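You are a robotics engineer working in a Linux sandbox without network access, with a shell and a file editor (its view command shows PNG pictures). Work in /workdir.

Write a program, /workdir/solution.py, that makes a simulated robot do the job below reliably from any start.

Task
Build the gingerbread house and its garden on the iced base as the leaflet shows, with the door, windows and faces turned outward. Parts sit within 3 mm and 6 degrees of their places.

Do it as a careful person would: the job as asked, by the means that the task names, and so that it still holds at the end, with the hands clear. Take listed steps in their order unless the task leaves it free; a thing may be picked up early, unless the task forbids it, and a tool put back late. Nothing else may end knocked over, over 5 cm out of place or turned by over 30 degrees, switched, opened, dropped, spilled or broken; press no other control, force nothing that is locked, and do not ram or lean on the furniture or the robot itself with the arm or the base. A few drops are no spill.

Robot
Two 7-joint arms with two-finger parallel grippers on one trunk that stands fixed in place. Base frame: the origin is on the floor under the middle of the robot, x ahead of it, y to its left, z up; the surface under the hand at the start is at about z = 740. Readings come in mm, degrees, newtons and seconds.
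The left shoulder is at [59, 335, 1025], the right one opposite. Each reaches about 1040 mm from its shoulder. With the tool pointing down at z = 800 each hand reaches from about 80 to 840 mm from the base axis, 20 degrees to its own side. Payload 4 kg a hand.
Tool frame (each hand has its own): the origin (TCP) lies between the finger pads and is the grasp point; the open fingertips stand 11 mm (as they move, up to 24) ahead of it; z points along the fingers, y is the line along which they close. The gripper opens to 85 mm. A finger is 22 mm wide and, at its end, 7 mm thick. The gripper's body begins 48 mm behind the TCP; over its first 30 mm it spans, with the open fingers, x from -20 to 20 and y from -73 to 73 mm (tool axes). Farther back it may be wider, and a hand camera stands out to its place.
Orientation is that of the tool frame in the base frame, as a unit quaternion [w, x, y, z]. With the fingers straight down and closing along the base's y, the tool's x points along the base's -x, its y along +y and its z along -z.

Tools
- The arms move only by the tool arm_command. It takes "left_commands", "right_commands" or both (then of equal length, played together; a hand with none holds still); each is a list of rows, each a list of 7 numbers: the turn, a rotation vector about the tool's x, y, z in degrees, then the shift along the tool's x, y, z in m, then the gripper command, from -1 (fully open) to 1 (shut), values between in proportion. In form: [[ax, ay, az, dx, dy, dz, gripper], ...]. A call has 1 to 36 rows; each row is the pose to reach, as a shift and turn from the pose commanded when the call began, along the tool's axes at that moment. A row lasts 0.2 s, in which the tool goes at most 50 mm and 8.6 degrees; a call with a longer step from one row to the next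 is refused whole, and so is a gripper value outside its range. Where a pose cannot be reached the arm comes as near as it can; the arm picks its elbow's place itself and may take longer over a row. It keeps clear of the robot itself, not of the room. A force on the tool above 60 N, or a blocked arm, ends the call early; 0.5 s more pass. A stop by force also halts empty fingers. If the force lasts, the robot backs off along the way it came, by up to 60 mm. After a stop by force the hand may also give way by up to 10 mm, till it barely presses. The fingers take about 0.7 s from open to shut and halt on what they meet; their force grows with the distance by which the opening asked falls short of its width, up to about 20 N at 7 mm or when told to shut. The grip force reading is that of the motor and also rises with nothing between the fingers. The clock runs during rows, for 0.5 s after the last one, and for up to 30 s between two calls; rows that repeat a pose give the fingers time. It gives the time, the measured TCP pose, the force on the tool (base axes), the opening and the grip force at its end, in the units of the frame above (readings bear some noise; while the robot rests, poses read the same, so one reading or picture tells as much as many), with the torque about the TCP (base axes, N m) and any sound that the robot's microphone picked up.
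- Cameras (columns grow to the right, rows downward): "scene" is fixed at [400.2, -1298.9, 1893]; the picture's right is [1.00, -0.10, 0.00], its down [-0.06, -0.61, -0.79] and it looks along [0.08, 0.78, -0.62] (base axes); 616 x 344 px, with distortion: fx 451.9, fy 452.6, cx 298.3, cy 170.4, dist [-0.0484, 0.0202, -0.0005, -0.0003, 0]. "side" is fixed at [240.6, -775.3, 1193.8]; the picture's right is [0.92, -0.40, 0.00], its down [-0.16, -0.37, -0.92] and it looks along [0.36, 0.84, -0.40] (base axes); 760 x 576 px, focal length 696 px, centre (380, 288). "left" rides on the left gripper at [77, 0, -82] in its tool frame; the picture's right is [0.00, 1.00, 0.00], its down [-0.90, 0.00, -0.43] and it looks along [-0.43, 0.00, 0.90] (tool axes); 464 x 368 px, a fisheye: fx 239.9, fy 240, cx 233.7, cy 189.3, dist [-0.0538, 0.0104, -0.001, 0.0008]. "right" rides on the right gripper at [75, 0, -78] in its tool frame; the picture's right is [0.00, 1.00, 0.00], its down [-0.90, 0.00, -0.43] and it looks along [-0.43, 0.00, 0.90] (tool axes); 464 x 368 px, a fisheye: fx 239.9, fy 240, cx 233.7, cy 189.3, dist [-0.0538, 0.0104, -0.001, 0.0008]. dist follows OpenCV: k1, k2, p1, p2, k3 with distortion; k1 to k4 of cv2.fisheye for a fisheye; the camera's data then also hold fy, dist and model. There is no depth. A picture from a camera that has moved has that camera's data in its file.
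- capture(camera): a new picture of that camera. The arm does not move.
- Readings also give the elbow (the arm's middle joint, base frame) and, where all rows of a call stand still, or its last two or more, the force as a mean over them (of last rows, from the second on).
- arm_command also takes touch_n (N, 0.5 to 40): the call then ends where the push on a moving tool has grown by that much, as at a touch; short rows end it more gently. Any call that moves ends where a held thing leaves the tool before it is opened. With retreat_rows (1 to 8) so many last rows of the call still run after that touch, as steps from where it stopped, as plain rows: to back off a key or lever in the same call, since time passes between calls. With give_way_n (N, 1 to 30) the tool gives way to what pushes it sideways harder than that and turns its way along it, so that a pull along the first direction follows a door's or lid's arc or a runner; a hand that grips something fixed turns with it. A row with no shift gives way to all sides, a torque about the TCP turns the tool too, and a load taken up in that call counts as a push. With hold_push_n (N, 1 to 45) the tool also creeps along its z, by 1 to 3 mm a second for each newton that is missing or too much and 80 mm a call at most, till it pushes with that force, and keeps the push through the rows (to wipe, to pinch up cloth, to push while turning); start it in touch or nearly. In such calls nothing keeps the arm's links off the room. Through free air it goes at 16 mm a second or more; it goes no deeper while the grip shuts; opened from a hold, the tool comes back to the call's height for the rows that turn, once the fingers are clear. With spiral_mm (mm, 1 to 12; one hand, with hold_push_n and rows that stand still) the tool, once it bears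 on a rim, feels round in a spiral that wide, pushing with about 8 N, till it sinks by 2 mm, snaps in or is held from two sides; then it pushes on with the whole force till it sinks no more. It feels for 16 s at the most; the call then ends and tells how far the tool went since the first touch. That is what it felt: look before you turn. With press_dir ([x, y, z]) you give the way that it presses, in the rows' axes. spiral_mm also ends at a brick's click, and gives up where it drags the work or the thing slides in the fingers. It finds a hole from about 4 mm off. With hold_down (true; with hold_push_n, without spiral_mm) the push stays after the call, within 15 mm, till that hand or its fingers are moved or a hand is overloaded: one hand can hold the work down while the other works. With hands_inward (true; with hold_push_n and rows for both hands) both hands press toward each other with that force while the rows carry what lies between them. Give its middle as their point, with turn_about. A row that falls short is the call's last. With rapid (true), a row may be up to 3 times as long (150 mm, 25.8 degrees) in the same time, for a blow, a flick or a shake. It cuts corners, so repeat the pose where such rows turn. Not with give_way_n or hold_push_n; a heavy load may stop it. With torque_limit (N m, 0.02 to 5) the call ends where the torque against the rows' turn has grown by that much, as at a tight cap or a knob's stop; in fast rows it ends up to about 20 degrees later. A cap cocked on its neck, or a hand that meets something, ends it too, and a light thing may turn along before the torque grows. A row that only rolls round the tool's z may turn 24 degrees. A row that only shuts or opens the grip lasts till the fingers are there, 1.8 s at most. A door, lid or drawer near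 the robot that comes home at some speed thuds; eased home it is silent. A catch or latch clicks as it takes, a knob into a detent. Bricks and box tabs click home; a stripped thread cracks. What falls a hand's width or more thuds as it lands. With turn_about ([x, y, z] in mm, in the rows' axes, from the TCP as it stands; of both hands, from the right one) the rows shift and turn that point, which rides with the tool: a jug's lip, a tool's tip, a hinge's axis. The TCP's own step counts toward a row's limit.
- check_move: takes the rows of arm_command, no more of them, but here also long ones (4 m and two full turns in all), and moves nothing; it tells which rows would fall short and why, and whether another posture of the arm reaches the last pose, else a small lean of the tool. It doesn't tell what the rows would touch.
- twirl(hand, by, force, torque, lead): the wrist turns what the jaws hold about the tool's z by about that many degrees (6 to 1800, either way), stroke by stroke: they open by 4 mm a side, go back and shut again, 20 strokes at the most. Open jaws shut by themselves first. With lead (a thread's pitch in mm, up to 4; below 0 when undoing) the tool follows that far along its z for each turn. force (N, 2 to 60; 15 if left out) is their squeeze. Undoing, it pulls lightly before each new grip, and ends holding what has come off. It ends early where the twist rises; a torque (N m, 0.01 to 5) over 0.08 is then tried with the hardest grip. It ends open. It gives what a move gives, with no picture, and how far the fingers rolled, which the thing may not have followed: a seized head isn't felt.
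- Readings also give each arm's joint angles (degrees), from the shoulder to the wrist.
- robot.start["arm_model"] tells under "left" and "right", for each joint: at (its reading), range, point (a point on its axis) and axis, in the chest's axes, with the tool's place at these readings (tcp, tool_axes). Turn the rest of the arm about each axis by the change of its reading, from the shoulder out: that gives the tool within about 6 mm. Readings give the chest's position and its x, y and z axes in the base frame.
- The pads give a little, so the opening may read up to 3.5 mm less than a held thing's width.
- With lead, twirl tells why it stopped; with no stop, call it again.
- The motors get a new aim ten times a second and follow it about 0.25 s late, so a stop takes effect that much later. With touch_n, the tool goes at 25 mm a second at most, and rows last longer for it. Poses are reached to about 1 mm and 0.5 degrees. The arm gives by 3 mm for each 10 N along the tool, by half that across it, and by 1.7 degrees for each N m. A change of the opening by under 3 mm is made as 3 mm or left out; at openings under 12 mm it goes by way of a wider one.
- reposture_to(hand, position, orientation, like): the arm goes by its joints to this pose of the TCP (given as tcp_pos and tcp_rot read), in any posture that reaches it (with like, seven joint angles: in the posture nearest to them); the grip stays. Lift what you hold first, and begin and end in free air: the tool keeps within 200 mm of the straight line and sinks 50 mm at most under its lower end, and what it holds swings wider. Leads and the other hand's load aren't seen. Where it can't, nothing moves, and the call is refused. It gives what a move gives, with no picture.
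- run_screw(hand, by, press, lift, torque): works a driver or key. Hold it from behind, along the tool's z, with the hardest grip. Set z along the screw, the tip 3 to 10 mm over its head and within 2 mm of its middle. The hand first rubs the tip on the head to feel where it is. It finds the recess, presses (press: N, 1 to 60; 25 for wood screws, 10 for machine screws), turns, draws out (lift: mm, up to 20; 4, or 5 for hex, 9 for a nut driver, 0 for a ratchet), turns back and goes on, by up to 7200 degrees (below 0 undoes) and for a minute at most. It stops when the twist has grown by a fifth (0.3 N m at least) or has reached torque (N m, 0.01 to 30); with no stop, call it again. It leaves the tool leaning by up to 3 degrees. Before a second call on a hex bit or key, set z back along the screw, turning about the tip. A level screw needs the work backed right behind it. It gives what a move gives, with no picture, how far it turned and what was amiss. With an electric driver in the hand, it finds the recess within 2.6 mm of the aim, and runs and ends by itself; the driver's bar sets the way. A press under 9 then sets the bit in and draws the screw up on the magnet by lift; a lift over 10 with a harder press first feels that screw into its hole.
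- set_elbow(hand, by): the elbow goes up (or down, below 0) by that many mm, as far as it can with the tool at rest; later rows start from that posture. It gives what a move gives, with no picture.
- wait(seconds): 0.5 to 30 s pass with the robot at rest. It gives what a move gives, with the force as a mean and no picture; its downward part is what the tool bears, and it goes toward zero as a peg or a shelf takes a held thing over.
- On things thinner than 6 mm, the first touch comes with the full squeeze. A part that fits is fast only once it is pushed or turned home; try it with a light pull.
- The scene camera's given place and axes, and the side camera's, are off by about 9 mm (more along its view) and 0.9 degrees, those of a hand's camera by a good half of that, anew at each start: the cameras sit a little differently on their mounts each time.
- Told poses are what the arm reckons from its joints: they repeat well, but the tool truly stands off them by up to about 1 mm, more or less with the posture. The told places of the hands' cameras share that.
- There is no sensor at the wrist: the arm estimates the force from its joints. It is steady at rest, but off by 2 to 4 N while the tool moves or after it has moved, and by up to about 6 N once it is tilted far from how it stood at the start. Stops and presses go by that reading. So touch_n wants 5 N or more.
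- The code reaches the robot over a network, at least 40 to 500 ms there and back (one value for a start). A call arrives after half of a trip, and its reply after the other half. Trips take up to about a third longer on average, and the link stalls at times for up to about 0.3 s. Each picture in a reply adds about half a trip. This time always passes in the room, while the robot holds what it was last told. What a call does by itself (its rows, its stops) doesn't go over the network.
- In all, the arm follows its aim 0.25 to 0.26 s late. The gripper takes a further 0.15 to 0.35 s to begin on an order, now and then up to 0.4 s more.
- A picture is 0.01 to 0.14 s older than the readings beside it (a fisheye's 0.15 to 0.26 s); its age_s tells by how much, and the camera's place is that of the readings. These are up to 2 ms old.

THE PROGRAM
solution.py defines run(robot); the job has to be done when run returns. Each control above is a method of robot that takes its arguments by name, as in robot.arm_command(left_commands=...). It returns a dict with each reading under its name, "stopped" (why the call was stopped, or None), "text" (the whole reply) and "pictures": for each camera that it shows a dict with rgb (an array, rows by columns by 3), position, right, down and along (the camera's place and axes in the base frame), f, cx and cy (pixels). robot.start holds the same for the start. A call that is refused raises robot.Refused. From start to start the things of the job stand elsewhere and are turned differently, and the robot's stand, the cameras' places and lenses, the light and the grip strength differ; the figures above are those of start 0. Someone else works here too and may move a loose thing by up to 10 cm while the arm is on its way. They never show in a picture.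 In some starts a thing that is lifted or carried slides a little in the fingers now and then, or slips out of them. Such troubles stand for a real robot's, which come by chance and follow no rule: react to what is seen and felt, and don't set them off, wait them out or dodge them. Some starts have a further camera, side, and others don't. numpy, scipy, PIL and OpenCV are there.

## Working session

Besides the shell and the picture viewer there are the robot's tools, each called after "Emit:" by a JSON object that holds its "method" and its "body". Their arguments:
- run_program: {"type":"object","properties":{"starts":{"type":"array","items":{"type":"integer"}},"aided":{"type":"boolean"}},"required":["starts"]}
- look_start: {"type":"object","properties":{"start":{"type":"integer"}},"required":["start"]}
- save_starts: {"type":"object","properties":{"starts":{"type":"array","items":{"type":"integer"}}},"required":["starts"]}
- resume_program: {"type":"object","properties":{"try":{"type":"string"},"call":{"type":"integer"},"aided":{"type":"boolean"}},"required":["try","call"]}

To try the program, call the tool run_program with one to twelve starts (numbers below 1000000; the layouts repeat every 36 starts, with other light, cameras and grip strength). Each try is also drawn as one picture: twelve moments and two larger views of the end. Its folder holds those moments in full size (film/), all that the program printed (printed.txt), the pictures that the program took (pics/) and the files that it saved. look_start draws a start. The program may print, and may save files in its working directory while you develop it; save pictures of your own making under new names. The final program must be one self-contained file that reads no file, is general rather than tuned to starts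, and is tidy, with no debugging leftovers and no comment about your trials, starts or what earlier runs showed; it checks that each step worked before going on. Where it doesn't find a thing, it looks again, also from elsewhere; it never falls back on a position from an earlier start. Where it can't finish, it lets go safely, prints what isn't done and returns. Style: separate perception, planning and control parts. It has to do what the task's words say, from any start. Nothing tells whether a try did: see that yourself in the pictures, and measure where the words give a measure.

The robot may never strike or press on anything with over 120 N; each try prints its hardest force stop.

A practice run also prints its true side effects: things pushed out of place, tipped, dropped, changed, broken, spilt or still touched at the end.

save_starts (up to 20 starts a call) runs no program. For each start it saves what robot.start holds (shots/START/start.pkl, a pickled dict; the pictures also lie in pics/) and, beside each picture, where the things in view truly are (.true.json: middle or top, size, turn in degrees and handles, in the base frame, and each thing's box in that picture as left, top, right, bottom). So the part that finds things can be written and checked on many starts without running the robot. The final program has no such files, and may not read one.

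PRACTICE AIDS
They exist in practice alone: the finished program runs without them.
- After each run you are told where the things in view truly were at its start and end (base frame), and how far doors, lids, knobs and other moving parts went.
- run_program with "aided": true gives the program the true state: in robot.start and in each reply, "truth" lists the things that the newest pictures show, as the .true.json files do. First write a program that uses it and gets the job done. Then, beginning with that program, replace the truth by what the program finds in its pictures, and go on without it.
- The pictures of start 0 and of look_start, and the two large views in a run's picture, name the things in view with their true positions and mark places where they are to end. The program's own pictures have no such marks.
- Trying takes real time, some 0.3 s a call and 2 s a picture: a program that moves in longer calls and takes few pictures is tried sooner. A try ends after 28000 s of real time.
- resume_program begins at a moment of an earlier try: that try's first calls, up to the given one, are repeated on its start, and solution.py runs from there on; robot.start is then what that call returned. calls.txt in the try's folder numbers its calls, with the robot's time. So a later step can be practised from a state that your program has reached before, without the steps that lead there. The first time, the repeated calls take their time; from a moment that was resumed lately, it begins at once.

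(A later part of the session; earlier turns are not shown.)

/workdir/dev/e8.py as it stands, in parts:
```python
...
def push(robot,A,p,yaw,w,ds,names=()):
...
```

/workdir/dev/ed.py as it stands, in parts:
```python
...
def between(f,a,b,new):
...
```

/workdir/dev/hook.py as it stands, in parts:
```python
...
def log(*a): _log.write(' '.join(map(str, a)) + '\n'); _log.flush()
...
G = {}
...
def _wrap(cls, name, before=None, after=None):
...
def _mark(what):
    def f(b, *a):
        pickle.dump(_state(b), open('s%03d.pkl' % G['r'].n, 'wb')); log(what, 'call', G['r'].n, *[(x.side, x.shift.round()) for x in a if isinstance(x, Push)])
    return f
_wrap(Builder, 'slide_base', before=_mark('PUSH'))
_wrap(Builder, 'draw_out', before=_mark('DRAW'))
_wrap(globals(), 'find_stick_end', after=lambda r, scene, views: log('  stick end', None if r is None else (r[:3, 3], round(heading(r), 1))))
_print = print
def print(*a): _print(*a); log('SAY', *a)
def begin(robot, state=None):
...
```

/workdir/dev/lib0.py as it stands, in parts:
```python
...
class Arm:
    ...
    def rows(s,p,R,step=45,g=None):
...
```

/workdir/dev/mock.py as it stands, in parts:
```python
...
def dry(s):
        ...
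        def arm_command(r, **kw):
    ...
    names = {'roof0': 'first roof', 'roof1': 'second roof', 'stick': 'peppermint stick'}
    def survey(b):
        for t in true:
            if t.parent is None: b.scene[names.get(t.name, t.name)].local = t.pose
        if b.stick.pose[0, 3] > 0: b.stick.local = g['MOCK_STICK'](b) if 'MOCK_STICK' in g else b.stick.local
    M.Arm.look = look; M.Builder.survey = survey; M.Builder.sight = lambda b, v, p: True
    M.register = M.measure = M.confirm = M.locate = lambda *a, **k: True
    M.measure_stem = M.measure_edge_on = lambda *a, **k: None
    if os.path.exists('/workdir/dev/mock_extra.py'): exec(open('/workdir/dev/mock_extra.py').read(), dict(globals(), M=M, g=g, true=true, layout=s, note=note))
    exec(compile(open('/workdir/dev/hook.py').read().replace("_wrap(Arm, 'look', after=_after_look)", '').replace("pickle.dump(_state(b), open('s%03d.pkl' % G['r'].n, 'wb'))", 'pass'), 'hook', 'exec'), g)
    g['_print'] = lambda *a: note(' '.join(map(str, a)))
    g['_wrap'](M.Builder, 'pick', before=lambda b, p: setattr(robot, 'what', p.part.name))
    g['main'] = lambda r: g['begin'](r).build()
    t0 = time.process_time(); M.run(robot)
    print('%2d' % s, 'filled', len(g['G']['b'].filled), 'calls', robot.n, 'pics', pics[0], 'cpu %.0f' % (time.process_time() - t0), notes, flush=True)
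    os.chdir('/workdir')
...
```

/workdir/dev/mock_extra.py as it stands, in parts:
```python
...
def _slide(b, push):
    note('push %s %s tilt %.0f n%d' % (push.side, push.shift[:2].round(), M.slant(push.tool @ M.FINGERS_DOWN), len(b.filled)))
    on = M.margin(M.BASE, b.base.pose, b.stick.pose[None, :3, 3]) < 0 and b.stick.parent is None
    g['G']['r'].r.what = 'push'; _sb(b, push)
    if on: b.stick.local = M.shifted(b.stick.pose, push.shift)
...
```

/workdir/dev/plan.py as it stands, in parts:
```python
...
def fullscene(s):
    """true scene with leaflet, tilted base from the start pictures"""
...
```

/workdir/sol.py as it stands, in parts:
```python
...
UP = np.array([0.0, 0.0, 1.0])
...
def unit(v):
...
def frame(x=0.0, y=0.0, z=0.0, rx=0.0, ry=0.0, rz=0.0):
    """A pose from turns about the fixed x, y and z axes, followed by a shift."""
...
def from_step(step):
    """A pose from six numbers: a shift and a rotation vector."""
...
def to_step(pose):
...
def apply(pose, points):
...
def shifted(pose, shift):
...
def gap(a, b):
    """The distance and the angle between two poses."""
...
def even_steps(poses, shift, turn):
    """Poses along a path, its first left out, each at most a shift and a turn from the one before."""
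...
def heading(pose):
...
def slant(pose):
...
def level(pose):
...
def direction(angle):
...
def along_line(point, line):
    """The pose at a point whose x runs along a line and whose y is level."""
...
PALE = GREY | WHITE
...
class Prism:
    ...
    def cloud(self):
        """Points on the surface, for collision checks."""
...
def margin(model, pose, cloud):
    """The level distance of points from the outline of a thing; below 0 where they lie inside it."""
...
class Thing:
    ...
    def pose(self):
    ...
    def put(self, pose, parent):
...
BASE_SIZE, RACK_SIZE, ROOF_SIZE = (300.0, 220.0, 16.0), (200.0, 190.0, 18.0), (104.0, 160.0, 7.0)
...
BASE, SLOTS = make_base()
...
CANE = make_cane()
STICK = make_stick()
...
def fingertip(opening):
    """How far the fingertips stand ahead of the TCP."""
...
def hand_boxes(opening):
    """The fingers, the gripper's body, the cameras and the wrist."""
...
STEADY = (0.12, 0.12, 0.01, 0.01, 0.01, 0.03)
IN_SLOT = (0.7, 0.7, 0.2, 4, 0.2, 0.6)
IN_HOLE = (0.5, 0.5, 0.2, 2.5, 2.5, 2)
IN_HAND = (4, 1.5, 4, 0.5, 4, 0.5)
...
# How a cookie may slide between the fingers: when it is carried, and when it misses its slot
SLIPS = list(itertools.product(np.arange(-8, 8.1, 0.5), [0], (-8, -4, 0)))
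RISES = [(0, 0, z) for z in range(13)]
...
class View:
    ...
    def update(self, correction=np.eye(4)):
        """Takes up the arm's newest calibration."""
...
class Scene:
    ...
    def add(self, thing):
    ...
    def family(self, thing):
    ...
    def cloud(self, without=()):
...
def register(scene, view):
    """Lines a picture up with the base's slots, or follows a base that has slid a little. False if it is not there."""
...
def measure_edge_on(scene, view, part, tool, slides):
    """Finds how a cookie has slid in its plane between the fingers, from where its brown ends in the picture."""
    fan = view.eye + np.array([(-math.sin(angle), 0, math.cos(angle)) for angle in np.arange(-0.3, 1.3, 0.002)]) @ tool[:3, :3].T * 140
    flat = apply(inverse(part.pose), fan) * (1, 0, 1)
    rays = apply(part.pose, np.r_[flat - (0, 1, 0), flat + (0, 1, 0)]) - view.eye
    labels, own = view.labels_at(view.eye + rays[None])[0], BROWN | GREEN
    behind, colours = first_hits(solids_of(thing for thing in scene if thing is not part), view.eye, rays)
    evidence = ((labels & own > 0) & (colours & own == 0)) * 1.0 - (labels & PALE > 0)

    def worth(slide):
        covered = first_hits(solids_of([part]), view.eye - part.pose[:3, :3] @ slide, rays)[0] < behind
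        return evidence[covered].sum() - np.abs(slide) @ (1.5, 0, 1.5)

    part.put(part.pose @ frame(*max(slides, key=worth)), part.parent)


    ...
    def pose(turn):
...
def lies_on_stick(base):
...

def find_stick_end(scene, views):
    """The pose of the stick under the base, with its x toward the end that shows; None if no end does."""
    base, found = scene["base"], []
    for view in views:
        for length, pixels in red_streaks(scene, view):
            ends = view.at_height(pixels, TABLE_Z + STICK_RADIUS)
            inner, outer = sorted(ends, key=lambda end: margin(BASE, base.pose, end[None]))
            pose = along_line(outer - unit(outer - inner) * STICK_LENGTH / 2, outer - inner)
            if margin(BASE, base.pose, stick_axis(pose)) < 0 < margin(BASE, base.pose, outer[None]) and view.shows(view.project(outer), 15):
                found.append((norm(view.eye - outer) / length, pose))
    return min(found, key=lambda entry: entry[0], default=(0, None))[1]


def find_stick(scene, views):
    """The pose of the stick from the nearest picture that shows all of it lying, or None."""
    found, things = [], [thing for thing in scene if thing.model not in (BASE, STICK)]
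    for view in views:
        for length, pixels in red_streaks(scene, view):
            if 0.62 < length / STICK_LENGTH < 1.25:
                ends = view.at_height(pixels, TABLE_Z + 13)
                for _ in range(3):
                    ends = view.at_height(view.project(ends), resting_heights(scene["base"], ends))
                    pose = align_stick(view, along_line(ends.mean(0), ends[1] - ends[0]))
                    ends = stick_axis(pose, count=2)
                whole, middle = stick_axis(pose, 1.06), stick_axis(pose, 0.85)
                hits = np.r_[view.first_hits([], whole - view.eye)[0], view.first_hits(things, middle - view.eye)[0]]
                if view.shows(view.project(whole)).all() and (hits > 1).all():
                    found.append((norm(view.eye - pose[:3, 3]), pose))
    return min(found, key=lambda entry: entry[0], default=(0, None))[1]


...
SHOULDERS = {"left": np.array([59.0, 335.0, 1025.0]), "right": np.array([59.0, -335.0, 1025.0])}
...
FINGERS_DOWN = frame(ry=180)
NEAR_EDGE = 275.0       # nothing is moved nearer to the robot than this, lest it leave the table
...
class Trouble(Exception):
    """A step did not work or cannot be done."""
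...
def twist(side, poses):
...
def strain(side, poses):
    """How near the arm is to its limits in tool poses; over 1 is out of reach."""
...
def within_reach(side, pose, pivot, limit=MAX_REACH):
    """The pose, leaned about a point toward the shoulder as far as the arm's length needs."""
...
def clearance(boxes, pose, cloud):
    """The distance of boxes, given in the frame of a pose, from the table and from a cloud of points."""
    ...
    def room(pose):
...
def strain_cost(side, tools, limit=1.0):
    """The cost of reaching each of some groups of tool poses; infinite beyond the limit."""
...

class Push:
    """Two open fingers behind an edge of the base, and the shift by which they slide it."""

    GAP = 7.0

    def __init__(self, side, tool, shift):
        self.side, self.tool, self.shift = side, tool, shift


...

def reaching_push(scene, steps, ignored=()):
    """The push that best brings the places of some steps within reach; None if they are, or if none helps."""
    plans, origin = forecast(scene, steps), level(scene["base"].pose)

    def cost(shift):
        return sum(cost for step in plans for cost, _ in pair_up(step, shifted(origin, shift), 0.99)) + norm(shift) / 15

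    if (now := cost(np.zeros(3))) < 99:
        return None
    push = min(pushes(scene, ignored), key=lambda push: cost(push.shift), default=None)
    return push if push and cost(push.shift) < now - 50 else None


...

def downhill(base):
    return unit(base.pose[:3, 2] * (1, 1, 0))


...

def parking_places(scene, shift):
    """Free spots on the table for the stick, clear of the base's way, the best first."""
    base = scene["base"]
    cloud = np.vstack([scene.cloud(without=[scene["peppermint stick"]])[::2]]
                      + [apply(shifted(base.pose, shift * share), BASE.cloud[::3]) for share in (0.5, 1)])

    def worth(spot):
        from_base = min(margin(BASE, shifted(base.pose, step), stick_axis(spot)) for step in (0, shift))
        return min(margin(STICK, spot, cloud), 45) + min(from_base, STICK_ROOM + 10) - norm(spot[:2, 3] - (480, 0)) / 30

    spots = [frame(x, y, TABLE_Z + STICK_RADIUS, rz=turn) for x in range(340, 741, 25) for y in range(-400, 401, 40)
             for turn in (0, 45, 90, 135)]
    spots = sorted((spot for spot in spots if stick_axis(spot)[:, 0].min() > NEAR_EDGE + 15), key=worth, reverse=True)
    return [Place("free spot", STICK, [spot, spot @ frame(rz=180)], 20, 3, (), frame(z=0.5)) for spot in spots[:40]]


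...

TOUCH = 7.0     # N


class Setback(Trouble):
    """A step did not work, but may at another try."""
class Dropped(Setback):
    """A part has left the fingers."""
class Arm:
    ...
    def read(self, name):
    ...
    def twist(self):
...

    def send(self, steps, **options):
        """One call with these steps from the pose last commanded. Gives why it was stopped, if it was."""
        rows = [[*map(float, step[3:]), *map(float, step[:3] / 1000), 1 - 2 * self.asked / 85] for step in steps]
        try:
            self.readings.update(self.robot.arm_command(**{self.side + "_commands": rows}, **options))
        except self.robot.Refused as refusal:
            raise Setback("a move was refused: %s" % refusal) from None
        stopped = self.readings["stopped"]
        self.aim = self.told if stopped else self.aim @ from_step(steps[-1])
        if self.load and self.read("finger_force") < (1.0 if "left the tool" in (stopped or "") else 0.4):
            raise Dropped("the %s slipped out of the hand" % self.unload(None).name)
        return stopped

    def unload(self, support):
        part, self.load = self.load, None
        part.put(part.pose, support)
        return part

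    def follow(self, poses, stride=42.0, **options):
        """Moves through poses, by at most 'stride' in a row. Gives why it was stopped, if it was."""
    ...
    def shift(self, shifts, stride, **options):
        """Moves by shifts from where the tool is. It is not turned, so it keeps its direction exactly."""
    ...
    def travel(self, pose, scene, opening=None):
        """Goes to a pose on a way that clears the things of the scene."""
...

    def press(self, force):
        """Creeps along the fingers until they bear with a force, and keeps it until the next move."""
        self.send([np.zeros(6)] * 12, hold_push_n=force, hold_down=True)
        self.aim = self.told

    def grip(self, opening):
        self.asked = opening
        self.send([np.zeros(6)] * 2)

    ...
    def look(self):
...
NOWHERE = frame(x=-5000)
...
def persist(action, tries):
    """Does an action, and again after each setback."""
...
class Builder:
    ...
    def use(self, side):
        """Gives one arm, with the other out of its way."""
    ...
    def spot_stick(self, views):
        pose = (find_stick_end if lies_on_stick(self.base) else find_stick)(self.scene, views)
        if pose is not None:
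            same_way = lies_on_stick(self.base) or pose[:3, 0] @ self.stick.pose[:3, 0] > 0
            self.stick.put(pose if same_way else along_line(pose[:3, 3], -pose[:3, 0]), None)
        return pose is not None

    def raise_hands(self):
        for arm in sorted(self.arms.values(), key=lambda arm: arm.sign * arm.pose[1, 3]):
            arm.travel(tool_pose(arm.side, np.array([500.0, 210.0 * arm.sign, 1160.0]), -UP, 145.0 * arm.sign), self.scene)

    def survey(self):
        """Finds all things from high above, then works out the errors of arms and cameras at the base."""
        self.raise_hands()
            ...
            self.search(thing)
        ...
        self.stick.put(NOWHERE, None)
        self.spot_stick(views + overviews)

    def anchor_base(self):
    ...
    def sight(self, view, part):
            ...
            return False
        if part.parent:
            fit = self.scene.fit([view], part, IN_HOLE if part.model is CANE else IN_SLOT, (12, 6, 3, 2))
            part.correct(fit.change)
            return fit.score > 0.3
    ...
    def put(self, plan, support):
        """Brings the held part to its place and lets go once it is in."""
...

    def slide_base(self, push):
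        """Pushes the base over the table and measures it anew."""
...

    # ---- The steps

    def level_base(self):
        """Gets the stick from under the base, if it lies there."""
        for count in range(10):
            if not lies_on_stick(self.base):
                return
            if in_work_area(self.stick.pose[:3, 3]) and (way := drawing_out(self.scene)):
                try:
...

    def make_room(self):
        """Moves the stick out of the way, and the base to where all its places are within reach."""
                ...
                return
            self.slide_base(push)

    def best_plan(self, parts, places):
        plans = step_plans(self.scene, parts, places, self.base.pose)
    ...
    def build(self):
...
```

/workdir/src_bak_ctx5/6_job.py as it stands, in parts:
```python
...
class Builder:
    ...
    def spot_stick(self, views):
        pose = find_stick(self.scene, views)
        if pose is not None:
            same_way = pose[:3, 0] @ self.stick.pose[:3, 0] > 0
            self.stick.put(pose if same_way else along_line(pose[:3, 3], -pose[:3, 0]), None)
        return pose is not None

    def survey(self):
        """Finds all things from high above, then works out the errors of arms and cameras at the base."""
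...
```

View /workdir/v/a.png

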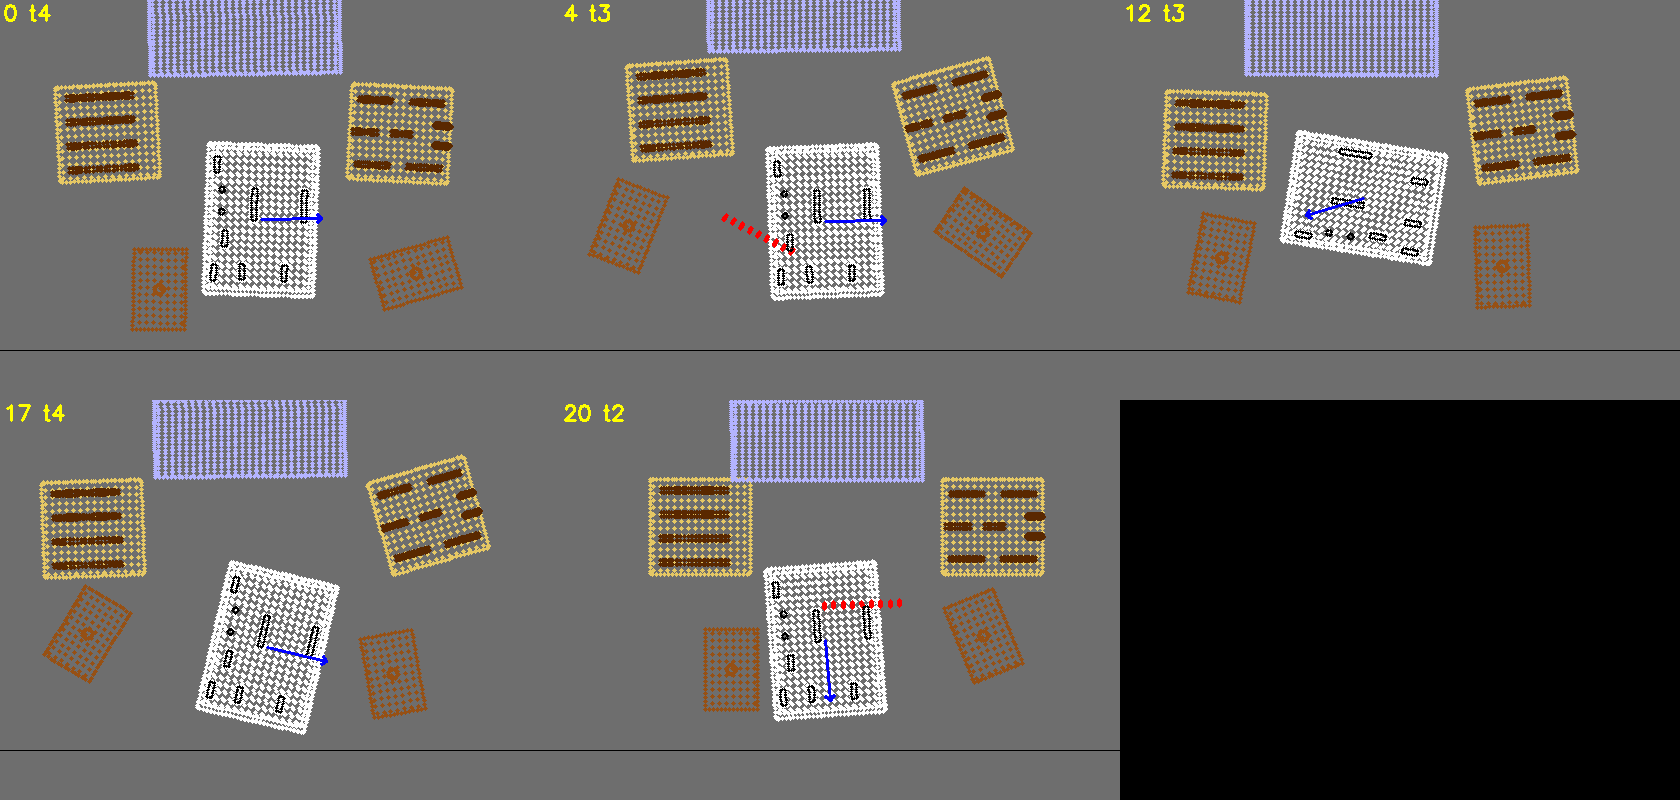

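```bash
cd /workdir && grep -l "slipped out" runs/0[3-5]*/log.txt; for r in $(grep -l "roof slipped out" runs/0[3-5]*/log.txt); do echo "== $r"; grep -B7 -m1 "roof slipped out\|!! call.*left the tool" $r | grep -E "PICK|PUT|move|grip|!!" | cut -c1-210 | sed -E 's/err \[[^]]*\]//; s/j \[[^]]*\]//'; grep -A1 -m1 "!! call.*left the tool" $r | tail -1 | cut -c1-520; done
```

```text
runs/039_start19/log.txt
runs/039_start22/log.txt
runs/043_start20/log.txt
runs/043_start4/log.txt
runs/044_start20/log.txt
runs/044_start4/log.txt
runs/045_start20/log.txt
runs/050_start64/log.txt
== runs/039_start22/log.txt
  move 32 left [525.47 131.56 768.36]  F [-1.5, 0.0, -0.9] w 24.4 0.1  tw -51 t 101.3 
  grip 33 left 9.0 9.6 1.5
  grip 34 left 24 23.6 0.0
  grip 35 left 8.93 10.0 0.4
  grip 36 left 24 23.6 0.1
  grip 37 left 8.86 10.0 0.8
  grip 38 left 24 23.6 0.1
   !! call 39 arm_command stopped in row 2 (left hand): the held thing left the tool; the commanded pose is now the measured one []
      text: time_s: 114.0 | left_tcp_pos: [525.8, 132.1, 768.4] | left_tcp_rot: [0.066, 0.927, 0.311, -0.197] | left_ft_force: [-1.5, -0.1, -0.9] | left_mean force: [-1.51, -0.02, -0.91] | left_ft_torque: [0.17, -0.16, 0.19] | left_gripper_width: 18.4 | left_finger_force: 0.0 | left_joint angles: [25.5, 57.4, 25.9, 77.5, -40.2, 73.0, -23.8] | left_elbow: [383.9, 182.1, 1249.0] | right_tcp_pos: [279.9, -539.7, 1090.7] | right_tcp_rot: [-0.003, -0.185, 0.983, 0.0] | right_ft_force: [-1.0, 0.0, -1.1] | right_mean forc
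```

```bash
cd /workdir && grep -l "left the tool" runs/0[2-5]*/log.txt | tr '\n' ' '; echo; for r in runs/051_start100 runs/051_start99 runs/050_start64 $(ls -d runs/*_start14 runs/*_start50 runs/*_start22 | grep -E "/0(3[3-9]|4|5)"); do echo "== $r"; grep -n "left the tool" $r/log.txt | grep '!!' | head -2 | while IFS=: read n rest; do sed -n "$((n-5)),$((n+1))p" $r/log.txt | grep -E "PICK|PUT|move|grip|!!|text" | sed -E 's/err \[[^]]*\]//; s/j \[[^]]*\]//; s/\| (left|right)_(joint angles|elbow|ft_torque|tcp_rot): [^|]*//g' | cut -c1-330; done; done
```

```text
runs/021_start50/log.txt runs/023_start50/log.txt runs/026_start50/log.txt runs/027_start50/log.txt runs/028_start14/log.txt runs/032_start50/log.txt runs/039_start19/log.txt runs/039_start22/log.txt runs/040_start5/log.txt runs/043_start20/log.txt runs/043_start4/log.txt runs/044_start20/log.txt runs/044_start4/log.txt runs/045_start20/log.txt runs/050_start47/log.txt runs/050_start64/log.txt runs/051_start100/log.txt 
== runs/051_start100
  move 173 left [481.01 187.96 814.15]  F [0.7, 2.4, 1.3] w 34.8 0.0  tw -5 t 388.6 
  move 174 left [481.01 187.96 774.15]  F [1.7, -0.8, 0.2] w 34.8 0.1  tw -6 t 391.8 
  grip 175 left 17.8 19.5 6.0
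  move 176 left [481.51 187.8  788.98]  F [0.4, 0.2, -0.8] w 19.5 6.1  tw -6 t 394.8 
PUT left roof call 176
   !! call 177 arm_command stopped in row 7 (left hand): the held thing left the tool; the commanded pose is now the measured one ['heard: crash']
      text: time_s: 398.4 | left_tcp_pos: [444.9, 102.4, 934.4] | left_ft_force: [0.7, 1.4, -0.3] | left_gripper_width: 17.5 | left_finger_force: 0.1 | right_tcp_pos: [380.3, -619.1, 1090.0] | right_ft_force: [0.0, -1.7, 0.7] | right_gripper_width: 17.2 | right_finger_force: 0.1 | left joints allow a turn about the tool's z of: 
== runs/051_start99
== runs/050_start64
  move 71 right [ 670.64 -207.46  807.75]  F [-1.8, 1.2, -0.3] w 23.6 0.0  tw 30 t 175.7 
  move 72 right [ 670.64 -207.46  767.75]  F [-0.7, -1.2, 0.1] w 23.6 0.2  tw 33 t 178.9 
  grip 73 right 7.2 9.6 6.9
  move 74 right [ 670.74 -207.47  782.47]  F [-1.3, -0.8, -0.6] w 9.6 6.4  tw 32 t 181.6 
PUT free spot call 74
   !! call 75 arm_command stopped in row 10 (right hand): the held thing left the tool; the commanded pose is now the measured one []
      text: time_s: 184.1 | left_tcp_pos: [380.1, 619.9, 1089.3] | left_ft_force: [1.1, -0.1, 0.7] | left_gripper_width: 85.2 | left_finger_force: 0.0 | right_tcp_pos: [727.9, -98.8, 801.8] | right_ft_force: [-1.0, -1.0, -0.1] | right_gripper_width: 7.2 | right_finger_force: 0.1 | right joints allow a turn about the tool's z of:
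  move 475 left [472.06 -73.98 859.16]  F [0.3, -1.0, -1.6] w 7.2 4.5  tw -62 t 701.6 
  move 476 left [470.8  -74.87 859.2 ]  F [1.5, -0.6, -0.7] w 6.8 3.9  tw -62 t 702.6 
   !! call 478 arm_command stopped in row 3 (left hand): the held thing left the tool; the commanded pose is now the measured one []
      text: time_s: 704.3 | left_tcp_pos: [469.8, -75.9, 849.6] | left_ft_force: [0.7, -0.2, 0.1] | left_gripper_width: 6.8 | left_finger_force: 3.3 | right_tcp_pos: [381.8, -620.1, 1089.3] | right_ft_force: [-2.1, 0.7, 0.2] | right_gripper_width: 17.2 | right_finger_force: 0.1 | left joints allow a turn about the tool's z of: [
== runs/039_start22
  grip 34 left 24 23.6 0.0
  grip 35 left 8.93 10.0 0.4
  grip 36 left 24 23.6 0.1
  grip 37 left 8.86 10.0 0.8
  grip 38 left 24 23.6 0.1
   !! call 39 arm_command stopped in row 2 (left hand): the held thing left the tool; the commanded pose is now the measured one []
      text: time_s: 114.0 | left_tcp_pos: [525.8, 132.1, 768.4] | left_ft_force: [-1.5, -0.1, -0.9] | left_mean force: [-1.51, -0.02, -0.91] | left_gripper_width: 18.4 | left_finger_force: 0.0 | right_tcp_pos: [279.9, -539.7, 1090.7] | right_ft_force: [-1.0, 0.0, -1.1] | right_mean force: [-0.89, 0.17, -1.02] | right_gripper_wid
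  move 146 right [464.93 320.49 814.56]  F [-0.8, 0.3, -1.1] w 34.8 0.0  tw 69 t 377.5 
  move 147 right [464.93 320.49 774.56]  F [0.8, -1.1, -0.1] w 34.8 0.0  tw 71 t 381.0 
  grip 148 right 17.8 19.6 4.2
  move 149 right [465.75 320.77 789.11]  F [-0.3, -1.0, -2.6] w 19.6 4.5  tw 71 t 384.7 
PUT left roof call 149
   !! call 150 arm_command stopped in row 6 (right hand): the held thing left the tool; the commanded pose is now the measured one ['heard: crash']
      text: time_s: 387.3 | left_tcp_pos: [279.2, 539.5, 1089.7] | left_ft_force: [-0.4, -0.8, -0.1] | left_gripper_width: 85.2 | left_finger_force: 0.1 | right_tcp_pos: [494.0, 230.9, 950.0] | right_ft_force: [-0.2, 0.6, 0.0] | right_gripper_width: 18.0 | right_finger_force: 0.0 | right joints allow a turn about the tool's z of
```

```bash
cd /workdir && cat > dev/ed24.py <<'E'
from dev.ed import *
# ---- perception
sub(3, "IN_SLOT = (0.7, 0.7, 0.2, 4, 0.2, 0.6)\n", "IN_RACK = (0.2, 0.1, 0.1, 4, 0.1, 0.1)\nIN_SLOT = (0.7, 0.7, 0.2, 4, 0.2, 0.6)\n")
sub(3, "[0], (-8, -4, 0)))", "[0], (-8, -4, 0, 2)))")
sub(3, """ * 1.0 - (labels & PALE > 0)
""", """ * 1.0 - (labels & PALE > 0)
    evidence = np.maximum(evidence, np.roll(evidence, -2))      # a blurred edge looks pale a little too early
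""")
sub(3, "np.abs(slide) @ (1.5, 0, 1.5)", "np.abs(slide) @ (2.0, 0, 1.5)")
between(3, "def find_stick_end(", "def find_stick(", "")
sub(6, """            fit = self.scene.fit([view], part, IN_HOLE if part.model is CANE else IN_SLOT, (12, 6, 3, 2))
""", """            sigma = IN_HOLE if part.model is CANE else IN_SLOT if support is self.base else IN_RACK
            fit = self.scene.fit([view], part, sigma, (12, 6, 3, 2))
""")
between(6, "        pose = (find_stick_end if", "    def raise_hands", """        pose = find_stick(self.scene, views)
        if pose is not None:
            same_way = pose[:3, 0] @ self.stick.pose[:3, 0] > 0
            self.stick.put(pose if same_way else along_line(pose[:3, 3], -pose[:3, 0]), None)
        return pose is not None

""")
sub(6, """        self.spot_stick(views + overviews)
""", """        if not lies_on_stick(self.base):
            self.spot_stick(views + overviews)
""")
# ---- planning
between(4, "class Push:", "def reaching_push(", '''class Move:
    """A shift of the base by open fingers behind its edges: one hand pushes it, two hands lift it between them."""

    GAP = 7.0

    def __init__(self, tools, shift):
        self.tools, self.shift = tools, shift


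def edge_tools(base, turn, skew, tilts):
    """Tool poses behind the edge that faces away from a side of the base, for a push through its middle at a skew."""
    depth, width = BASE_SIZE[:2] if turn % 180 == 0 else BASE_SIZE[1::-1]
    along = np.clip(-depth / 2 * math.tan(math.radians(skew)), 56 - width / 2, width / 2 - 56)
    edge = base.pose @ frame(rz=turn) @ frame(-depth / 2, along)
    for deepest, tilt, flip in itertools.product((12.0, 7.5), tilts, (0, 180)):
        c, s = direction(tilt)[:2]
        drop = deepest - 11 * abs(s)
        foot = level(edge) @ frame(-Move.GAP - (11 + max(s, 0) * drop) / c, 0, -drop, ry=tilt)
        yield foot @ frame(rz=flip) @ FINGERS_DOWN @ frame(z=-fingertip(85))


class Leeway:
    """How far the base, and a hand at its edge, can be shifted without touching anything else."""

    def __init__(self, scene, ignored=()):
        self.base, self.everything = scene["base"], scene.cloud(without=ignored)
        self.cloud = scene.cloud(without=scene.family(self.base) + [scene["peppermint stick"]])
        around = [thing for thing in scene if thing.parent is None and thing.model not in (BASE, STICK)]
        self.feet = [apply(thing.pose, thing.model.cloud[thing.model.cloud[:, 2] < 30]) for thing in around]

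    def of_base(self, line):
        """Ever longer shifts along a line."""
        needed = [min(margin(BASE, self.base.pose, foot) - 1, 15) for foot in self.feet]
        nearest = apply(self.base.pose, BASE.cloud)[:, 0].min()

        def free(shift):
            return (all(margin(BASE, shifted(self.base.pose, shift), foot) >= need for foot, need in zip(self.feet, needed))
                    and nearest + shift[0] >= min(nearest, NEAR_EDGE))

        return list(itertools.takewhile(free, np.outer(np.arange(12, 200, 12), line)))

    def of_hand(self, sides, tools, shifts):
        """The hand and its pose that go along with the most of these shifts, and those shifts."""
        best = ((0, 0.0), None, None)
        for side, tool in itertools.product(sides, [tool for tool in tools if clearance(hand_boxes(85), tool, self.everything) > 3]):
            way = [tool] + [shifted(tool, shift + unit(shift) * Move.GAP) for shift in shifts]
            way = list(itertools.takewhile(lambda pose: strain(side, pose) < 1 and clearance(hand_boxes(85), pose, self.cloud) > 3, way))
            if way:
                cost = strain_cost(side, np.array(way)) + slant(tool @ FINGERS_DOWN) / 35 + tool[2, 3] / 4
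                best = max(best, ((len(way) - 1, -cost), side, tool), key=lambda option: option[0])
        return {best[1]: best[2]}, shifts[:best[0][0]]


def pushes(scene, ignored=()):
    """The straight pushes of the base by one hand."""
    leeway, base = Leeway(scene, ignored), scene["base"]
    for turn, skew in itertools.product(range(0, 360, 90), range(-27, 28, 9)):
        tools, shifts = leeway.of_hand(SHOULDERS, edge_tools(base, turn, skew, (0, 12, -12, 24, -24, 35)),
                                       leeway.of_base(direction(heading(base.pose) + turn + skew)))
        yield from (Move(tools, shift) for shift in shifts)


def lifts(scene, way):
    """The straight moves of the base between both hands that lead more or less one way."""
    leeway, base = Leeway(scene), scene["base"]
    to_the_right = max(range(0, 360, 90), key=lambda turn: -direction(heading(base.pose) + turn)[1])
    for line in (line for line in map(direction, range(0, 360, 12)) if line @ way > 0.3):
        tools, shifts = {}, leeway.of_base(line)
        for side, turn in zip(SHOULDERS, (to_the_right, to_the_right + 180)):
            tool, shifts = leeway.of_hand([side], edge_tools(base, turn, 0, (0, -12)), shifts)
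            tools.update(tool)
        yield from (Move(tools, shift) for shift in shifts)


''')
between(4, "def downhill(", "def parking_places(", '''def baring_move(scene):
    """The next move that works the stick out from under the base.

    The stick stays behind when the base is lifted and moved downhill. Where there is no room for
    that, the base is pushed uphill, which rolls the stick along and makes the room.
    """
    downhill = unit(scene["base"].pose[:3, 2] * (1, 1, 0))
    lift = max(lifts(scene, downhill), key=lambda move: move.shift @ downhill, default=None)
    if lift and lift.shift @ downhill > 30:
        return lift
    return max(pushes(scene), key=lambda move: -move.shift @ downhill, default=None)


''')
# ---- control
between(5, "    def send(self", "    def unload(", '''    def rows(self, steps):
        return {self.side + "_commands": [[*map(float, step[3:]), *map(float, step[:3] / 1000), 1 - 2 * self.asked / 85]
                                          for step in steps]}

    def send(self, steps, **options):
        """One call with these steps from the pose last commanded. Gives why it was stopped, if it was."""
        try:
            self.readings.update(self.robot.arm_command(**self.rows(steps), **options))
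        except self.robot.Refused as refusal:
            raise Setback("a move was refused: %s" % refusal) from None
        stopped = self.readings["stopped"]
        self.aim = self.told if stopped else self.aim @ from_step(steps[-1])
        if self.load and self.read("finger_force") < (1.0 if "left the tool" in (stopped or "") else 0.4):
            raise Dropped("the %s slipped out of the hand" % self.unload(None).name)
        return stopped

''')
between(5, "    def press(self", "    def grip(", '''    def heave(self, shift):
        """Squeezes what lies between this hand and the other, lifts it a little, moves it and sets it down."""
        way = even_steps([frame(*point) for point in (0 * UP, 9 * UP, shift + 9 * UP, shift)], 10, 8)
        way = [np.eye(4)] * 10 + way + way[-1:]
        own, others = ([np.r_[pose[:3, 3] @ arm.aim[:3, :3], 0, 0, 0] for pose in way] for arm in (self, self.other))
        self.send(own, **self.other.rows(others), hold_push_n=SQUEEZE, hands_inward=True)
        self.aim, self.other.aim = self.told, self.other.told

''')
sub(5, "TOUCH = 7.0     # N\n", "TOUCH, SQUEEZE = 7.0, 10.0     # N\n")
# ---- job
between(6, "    def slide_base(", "    # ---- The steps", '''    def move_base(self, move):
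        """Moves the base over the table and measures it anew."""
        if move is None:
            raise Trouble("the base cannot be moved")
        hands, before = [(self.arms[side], tool) for side, tool in move.tools.items()], self.base.pose
        arm, line = self.use(hands[0][0].side), unit(move.shift)
        for hand, tool in hands:
            above = shifted(tool, UP * 40)
            hand.travel(within_reach(hand.side, above, above[:3, 3]), self.scene, 85.0)
        if register(self.scene, arm.look()) and max(gap(before, self.base.pose)) < 3:
            if not any(hand.follow([shifted(tool, UP * 20), tool], 4, touch_n=TOUCH) for hand, tool in hands):
                if len(hands) == 2:
                    arm.heave(move.shift)
                else:
                    arm.shift([move.shift + line * Move.GAP], 5, touch_n=2 * TOUCH)
                self.base.put(shifted(before, line * ((arm.pose - hands[0][1])[:3, 3] @ line - Move.GAP)), None)
            for hand, tool in hands:
                back = 6 * unit((tool - before)[:3, 3] * (1, 1, 0))
                hand.shift([back, back + UP * 25], 6)
        persist(self.anchor_base if self.filled else self.survey, 3)

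''')
between(6, "        for count in range(10):", "    def make_room(", '''        for _ in range(12):
            if not lies_on_stick(self.base):
                return
            self.move_base(baring_move(self.scene))
        raise Trouble("the stick cannot be got from under the base")

''')
sub(6, "            self.slide_base(push)\n\n    def best_plan", "            self.move_base(push)\n\n    def best_plan")
sub(6, "                self.slide_base(push)\n", "                self.move_base(push)\n")
E
python -m dev.ed24 && python - <<'E'
import re
s=open('/workdir/dev/hook.py').read()
s=s.replace("*[(x.side, x.shift.round()) for x in a if isinstance(x, Push)]","*[({k: to_step(t @ FINGERS_DOWN).round() for k, t in x.tools.items()}, x.shift.round()) for x in a if isinstance(x, Move)]")
s=s.replace("_wrap(Builder, 'slide_base', before=_mark('PUSH'))\n_wrap(Builder, 'draw_out', before=_mark('DRAW'))\n","_wrap(Builder, 'move_base', before=_mark('PUSH'))\n_wrap(Arm, 'heave', after=lambda r, arm, shift: log('  heaved', G['r'].n, [(a.pose[:3, 3], a.read('ft_force')) for a in (arm, arm.other)], arm.readings['text'][-400:]))\n")
s=re.sub(r"_wrap\(globals\(\), 'find_stick_end'.*\n","",s)
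open('/workdir/dev/hook.py','w').write(s)
s=open('/workdir/dev/mock_extra.py').read()
s=s.replace('slide_base','move_base').replace("(push.side, push.shift[:2].round(), M.slant(push.tool @ M.FINGERS_DOWN), len(b.filled))","(list(push.tools), push.shift[:2].round(), M.slant(list(push.tools.values())[0] @ M.FINGERS_DOWN), len(b.filled))")
open('/workdir/dev/mock_extra.py','w').write(s)
E
cat dev/build.py; python dev/build.py && cat > dev/t60.py <<'E'
from dev.plan import *
import sys,time
for s in map(int,sys.argv[1:]):
    sc=fullscene(s); st=sc['stick']; del sc.things['stick']; st.name='peppermint stick'; st.local=NOWHERE; sc.add(st)
    for k in range(5):
        t=time.time(); m=baring_move(sc)
        print(s,k,{h:(to_step(t@FINGERS_DOWN).round().tolist(),round(float(twist(h,t)))) for h,t in m.tools.items()},m.shift.round(),'%.1fs'%(time.time()-t))
        sc['base'].local=shifted(sc['base'].pose,m.shift)
E
python -m dev.t60 0 4 12 17 20
```

```text
import glob,sys
src=''.join(open(f).read() for f in sorted(glob.glob('/workdir/src/[0-9]*.py')))
open('/workdir/sol.py','w').write(src)
if len(sys.argv)>1:
    open('/workdir/solution.py','w').write(src+''.join('\n\n'+open(f).read() for f in sys.argv[1:] if f!='final'))
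0 0 {'left': ([514.0, 165.0, 769.0, 0.0, -0.0, 88.0], 50), 'right': ([506.0, -90.0, 754.0, -0.0, -0.0, -92.0], -39)} [-24. -42.   0.] 1.7s
0 1 {'left': ([316.0, -52.0, 758.0, 0.0, -0.0, 178.0], -79)} [141.  66.   0.] 6.7s
0 2 {'left': ([632.0, 190.0, 769.0, 0.0, -0.0, 88.0], 64), 'right': ([623.0, -66.0, 754.0, -0.0, -0.0, -92.0], -51)} [-143.  -63.    0.] 1.6s
0 3 {'left': ([315.0, -50.0, 758.0, 0.0, -0.0, 178.0], -79)} [141.  66.   0.] 6.3s
0 4 {'left': ([631.0, 192.0, 769.0, 0.0, -0.0, 88.0], 64), 'right': ([622.0, -63.0, 754.0, -0.0, -0.0, -92.0], -50)} [-153.  -68.    0.] 1.6s
4 0 {'left': ([503.0, 157.0, 766.0, 0.0, -0.0, 92.0], 43), 'right': ([511.0, -98.0, 755.0, -0.0, -0.0, -88.0], -44)} [-78. -56.   0.] 1.2s
4 1 {'left': ([416.0, -155.0, 755.0, 0.0, -0.0, 92.0], 21)} [ 23. 191.   0.] 6.4s
4 2 {'left': ([448.0, 292.0, 766.0, 0.0, -0.0, 92.0], 49), 'right': ([457.0, 36.0, 755.0, -0.0, -0.0, -88.0], -31)} [ -20. -191.    0.] 1.8s
4 3 {'left': ([420.0, -156.0, 755.0, 0.0, -0.0, 92.0], 21)} [ 23. 191.   0.] 6.0s
4 4 {'left': ([452.0, 291.0, 766.0, 0.0, -0.0, 92.0], 49), 'right': ([461.0, 36.0, 755.0, -0.0, -0.0, -88.0], -32)} [ -20. -191.    0.] 1.3s
12 0 {'left': ([580.0, 238.0, 755.0, -0.0, -0.0, -99.0], -110), 'right': ([528.0, -93.0, 769.0, -0.0, -0.0, -99.0], -35)} [-141.   30.    0.] 1.1s
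12 1 {'left': ([440.0, 270.0, 762.0, -10.0, -9.0, -99.0], -93), 'right': ([387.0, -63.0, 769.0, -0.0, -0.0, -99.0], -13)} [-4. 36.  0.] 0.6s
12 2 {'right': ([292.0, 213.0, 757.0, 0.0, -0.0, 171.0], 90)} [ 146. -106.    0.] 2.9s
12 3 {'left': ([581.0, 198.0, 755.0, 0.0, -0.0, 81.0], 66), 'right': ([528.0, -133.0, 769.0, -0.0, -0.0, -99.0], -38)} [-107.   78.    0.] 1.9s
12 4 {'right': ([324.0, 147.0, 759.0, 0.0, -0.0, 171.0], 87)} [183. -59.   0.] 8.6s
17 0 {'left': ([484.0, 149.0, 769.0, 0.0, -0.0, 77.0], 55), 'right': ([426.0, -100.0, 754.0, -0.0, -0.0, -103.0], -16)} [ 19. -57.   0.] 1.4s
17 1 {'left': ([445.0, -157.0, 754.0, 0.0, -0.0, 77.0], 39)} [ 43. 187.   0.] 5.2s
17 2 {'left': ([545.0, 279.0, 769.0, 0.0, -0.0, 77.0], 75), 'right': ([488.0, 30.0, 754.0, -0.0, -0.0, -103.0], -20)} [ -19. -179.    0.] 2.2s
17 3 {'left': ([434.0, -141.0, 757.0, -16.0, 20.0, 76.0], 71)} [ 99. 165.   0.] 8.4s
17 4 {'left': ([625.0, 265.0, 769.0, 0.0, -0.0, 77.0], 81), 'right': ([568.0, 16.0, 754.0, -0.0, -0.0, -103.0], -30)} [ -96. -166.    0.] 2.4s
20 0 {'left': ([460.0, 157.0, 761.0, 0.0, -0.0, 94.0], 35), 'right': ([478.0, -99.0, 761.0, -0.0, -0.0, -86.0], -42)} [ -33. -103.    0.] 1.2s
20 1 {'left': ([271.0, -134.0, 756.0, -0.0, -0.0, -176.0], -90)} [178.  72.   0.] 6.5s
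20 2 {'left': ([604.0, 126.0, 761.0, 0.0, -0.0, 94.0], 50), 'right': ([622.0, -130.0, 761.0, -0.0, -0.0, -86.0], -60)} [-175.  -78.    0.] 2.9s
20 3 {'left': ([274.0, -140.0, 756.0, -0.0, -0.0, -176.0], -89)} [178.  72.   0.] 6.6s
20 4 {'left': ([607.0, 120.0, 761.0, 0.0, -0.0, 94.0], 50), 'right': ([625.0, -136.0, 761.0, -0.0, -0.0, -86.0], -61)} [-175.  -78.    0.] 2.6s
```

```bash
cd /workdir && cat > dev/m_prep.py <<'E'
def main(robot):
    b = begin(robot); b.open_steps = lambda: []; b.build()
E
python dev/build.py dev/hook.py dev/m_prep.py && python -c "import solution"
```

```text
(no output)
```

Emit:
{"method": "run_program", "body": {"starts": [72,92], "aided": true}}

```text
start 72: the program ran to its end; ended at 587 s after 225 calls; force stops 0; side effects: none; picture: runs/052_start72/film.png
truly, at the start (base frame, mm): iced gingerbread base middle [510.0, 38.0, 755.0], turned 178.0 degrees; gingerbread wall middle [612.0, 354.0, 783.0], turned -87.0 degrees; gingerbread wall middle [660.0, 357.0, 783.0], turned -87.0 degrees; gingerbread door gable middle [708.0, 359.0, 813.0], turned -87.0 degrees; gingerbread window gable middle [755.0, 362.0, 813.0], turned -87.0 degrees; gingerbread fence middle [620.0, -184.0, 770.0], turned -93.0 degrees; gingerbread fence middle [614.0, -288.0, 770.0], turned -93.0 degrees; gingerbread man middle [686.0, -169.0, 787.0], turned -93.0 degrees; snowman cookie middle [682.0, -244.0, 781.0], turned -93.0 degrees; forked tree cookie middle [750.0, -191.0, 790.0], turned -93.0 degrees; pointed tree cookie middle [744.0, -295.0, 794.0], turned -93.0 degrees; gingerbread roof middle [371.0, 241.0, 753.0], turned 89.0 degrees; candy cane middle [658.0, -323.0, 784.0], turned -93.0 degrees; gingerbread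 roof middle [403.0, -272.0, 753.0], turned -164.0 degrees; candy cane middle [698.0, -325.0, 784.0], turned -93.0 degrees; garden cookie rack middle [682.0, -239.0, 749.0], turned -93.0 degrees
truly, at the end (base frame, mm): iced gingerbread base middle [486.0, 5.0, 748.0], turned 178.0 degrees; gingerbread wall middle [612.0, 354.0, 783.0], turned -87.0 degrees; gingerbread wall middle [660.0, 357.0, 783.0], turned -87.0 degrees; gingerbread door gable middle [708.0, 359.0, 813.0], turned -87.0 degrees; gingerbread window gable middle [755.0, 362.0, 813.0], turned -87.0 degrees; gingerbread fence middle [620.0, -184.0, 770.0], turned -93.0 degrees; gingerbread fence middle [614.0, -288.0, 770.0], turned -93.0 degrees; gingerbread man middle [686.0, -169.0, 787.0], turned -93.0 degrees; snowman cookie middle [682.0, -244.0, 781.0], turned -93.0 degrees; forked tree cookie middle [750.0, -191.0, 790.0], turned -93.0 degrees; pointed tree cookie middle [744.0, -295.0, 794.0], turned -93.0 degrees; gingerbread roof middle [371.0, 241.0, 753.0], turned 89.0 degrees; candy cane middle [658.0, -323.0, 784.0], turned -93.0 degrees; gingerbread roof middle [403.0, -272.0, 753.0], turned -164.0 degrees; candy cane middle [698.0, -325.0, 784.0], turned -93.0 degrees; peppermint stick middle [738.0, 1.0, 745.0], turned 1.0 degrees

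start 92: the program ran to its end; ended at 1204 s after 465 calls; force stops 0; side effects: none; picture: runs/052_start92/film.png
truly, at the start (base frame, mm): iced gingerbread base middle [469.0, 29.0, 755.0], turned -176.0 degrees; gingerbread wall middle [625.0, 292.0, 783.0], turned -90.0 degrees; gingerbread wall middle [673.0, 292.0, 783.0], turned -90.0 degrees; gingerbread door gable middle [721.0, 292.0, 813.0], turned -90.0 degrees; gingerbread window gable middle [769.0, 292.0, 813.0], turned -90.0 degrees; gingerbread fence middle [632.0, -253.0, 770.0], turned -90.0 degrees; gingerbread fence middle [632.0, -357.0, 770.0], turned -90.0 degrees; gingerbread man middle [697.0, -235.0, 787.0], turned -90.0 degrees; snowman cookie middle [697.0, -310.0, 781.0], turned -90.0 degrees; forked tree cookie middle [762.0, -253.0, 790.0], turned -90.0 degrees; pointed tree cookie middle [762.0, -357.0, 794.0], turned -90.0 degrees; gingerbread roof middle [411.0, 217.0, 753.0], turned 90.0 degrees; candy cane middle [677.0, -390.0, 784.0], turned -90.0 degrees; gingerbread roof middle [478.0, -288.0, 753.0], turned -68.0 degrees; candy cane middle [717.0, -389.0, 784.0], turned -90.0 degrees; peppermint stick middle [541.0, -44.0, 745.0], turned -178.0 degrees
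truly, at the end (base frame, mm): iced gingerbread base middle [436.0, -21.0, 753.0], turned -176.0 degrees; gingerbread wall middle [625.0, 292.0, 783.0], turned -90.0 degrees; gingerbread wall middle [673.0, 292.0, 783.0], turned -90.0 degrees; gingerbread door gable middle [721.0, 292.0, 813.0], turned -90.0 degrees; gingerbread window gable middle [769.0, 292.0, 813.0], turned -90.0 degrees; gingerbread fence middle [632.0, -253.0, 770.0], turned -90.0 degrees; gingerbread fence middle [632.0, -357.0, 770.0], turned -90.0 degrees; gingerbread man middle [697.0, -235.0, 787.0], turned -90.0 degrees; snowman cookie middle [697.0, -310.0, 781.0], turned -90.0 degrees; forked tree cookie middle [762.0, -253.0, 790.0], turned -90.0 degrees; pointed tree cookie middle [762.0, -357.0, 794.0], turned -90.0 degrees; gingerbread roof middle [411.0, 217.0, 753.0], turned 90.0 degrees; candy cane middle [677.0, -390.0, 784.0], turned -90.0 degrees; gingerbread roof middle [478.0, -288.0, 753.0], turned -68.0 degrees; candy cane middle [717.0, -389.0, 784.0], turned -90.0 degrees; peppermint stick middle [560.0, -18.0, 745.0], turned -1.0 degrees
Stopped: the stick cannot be got from under the base. Not done: .
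```

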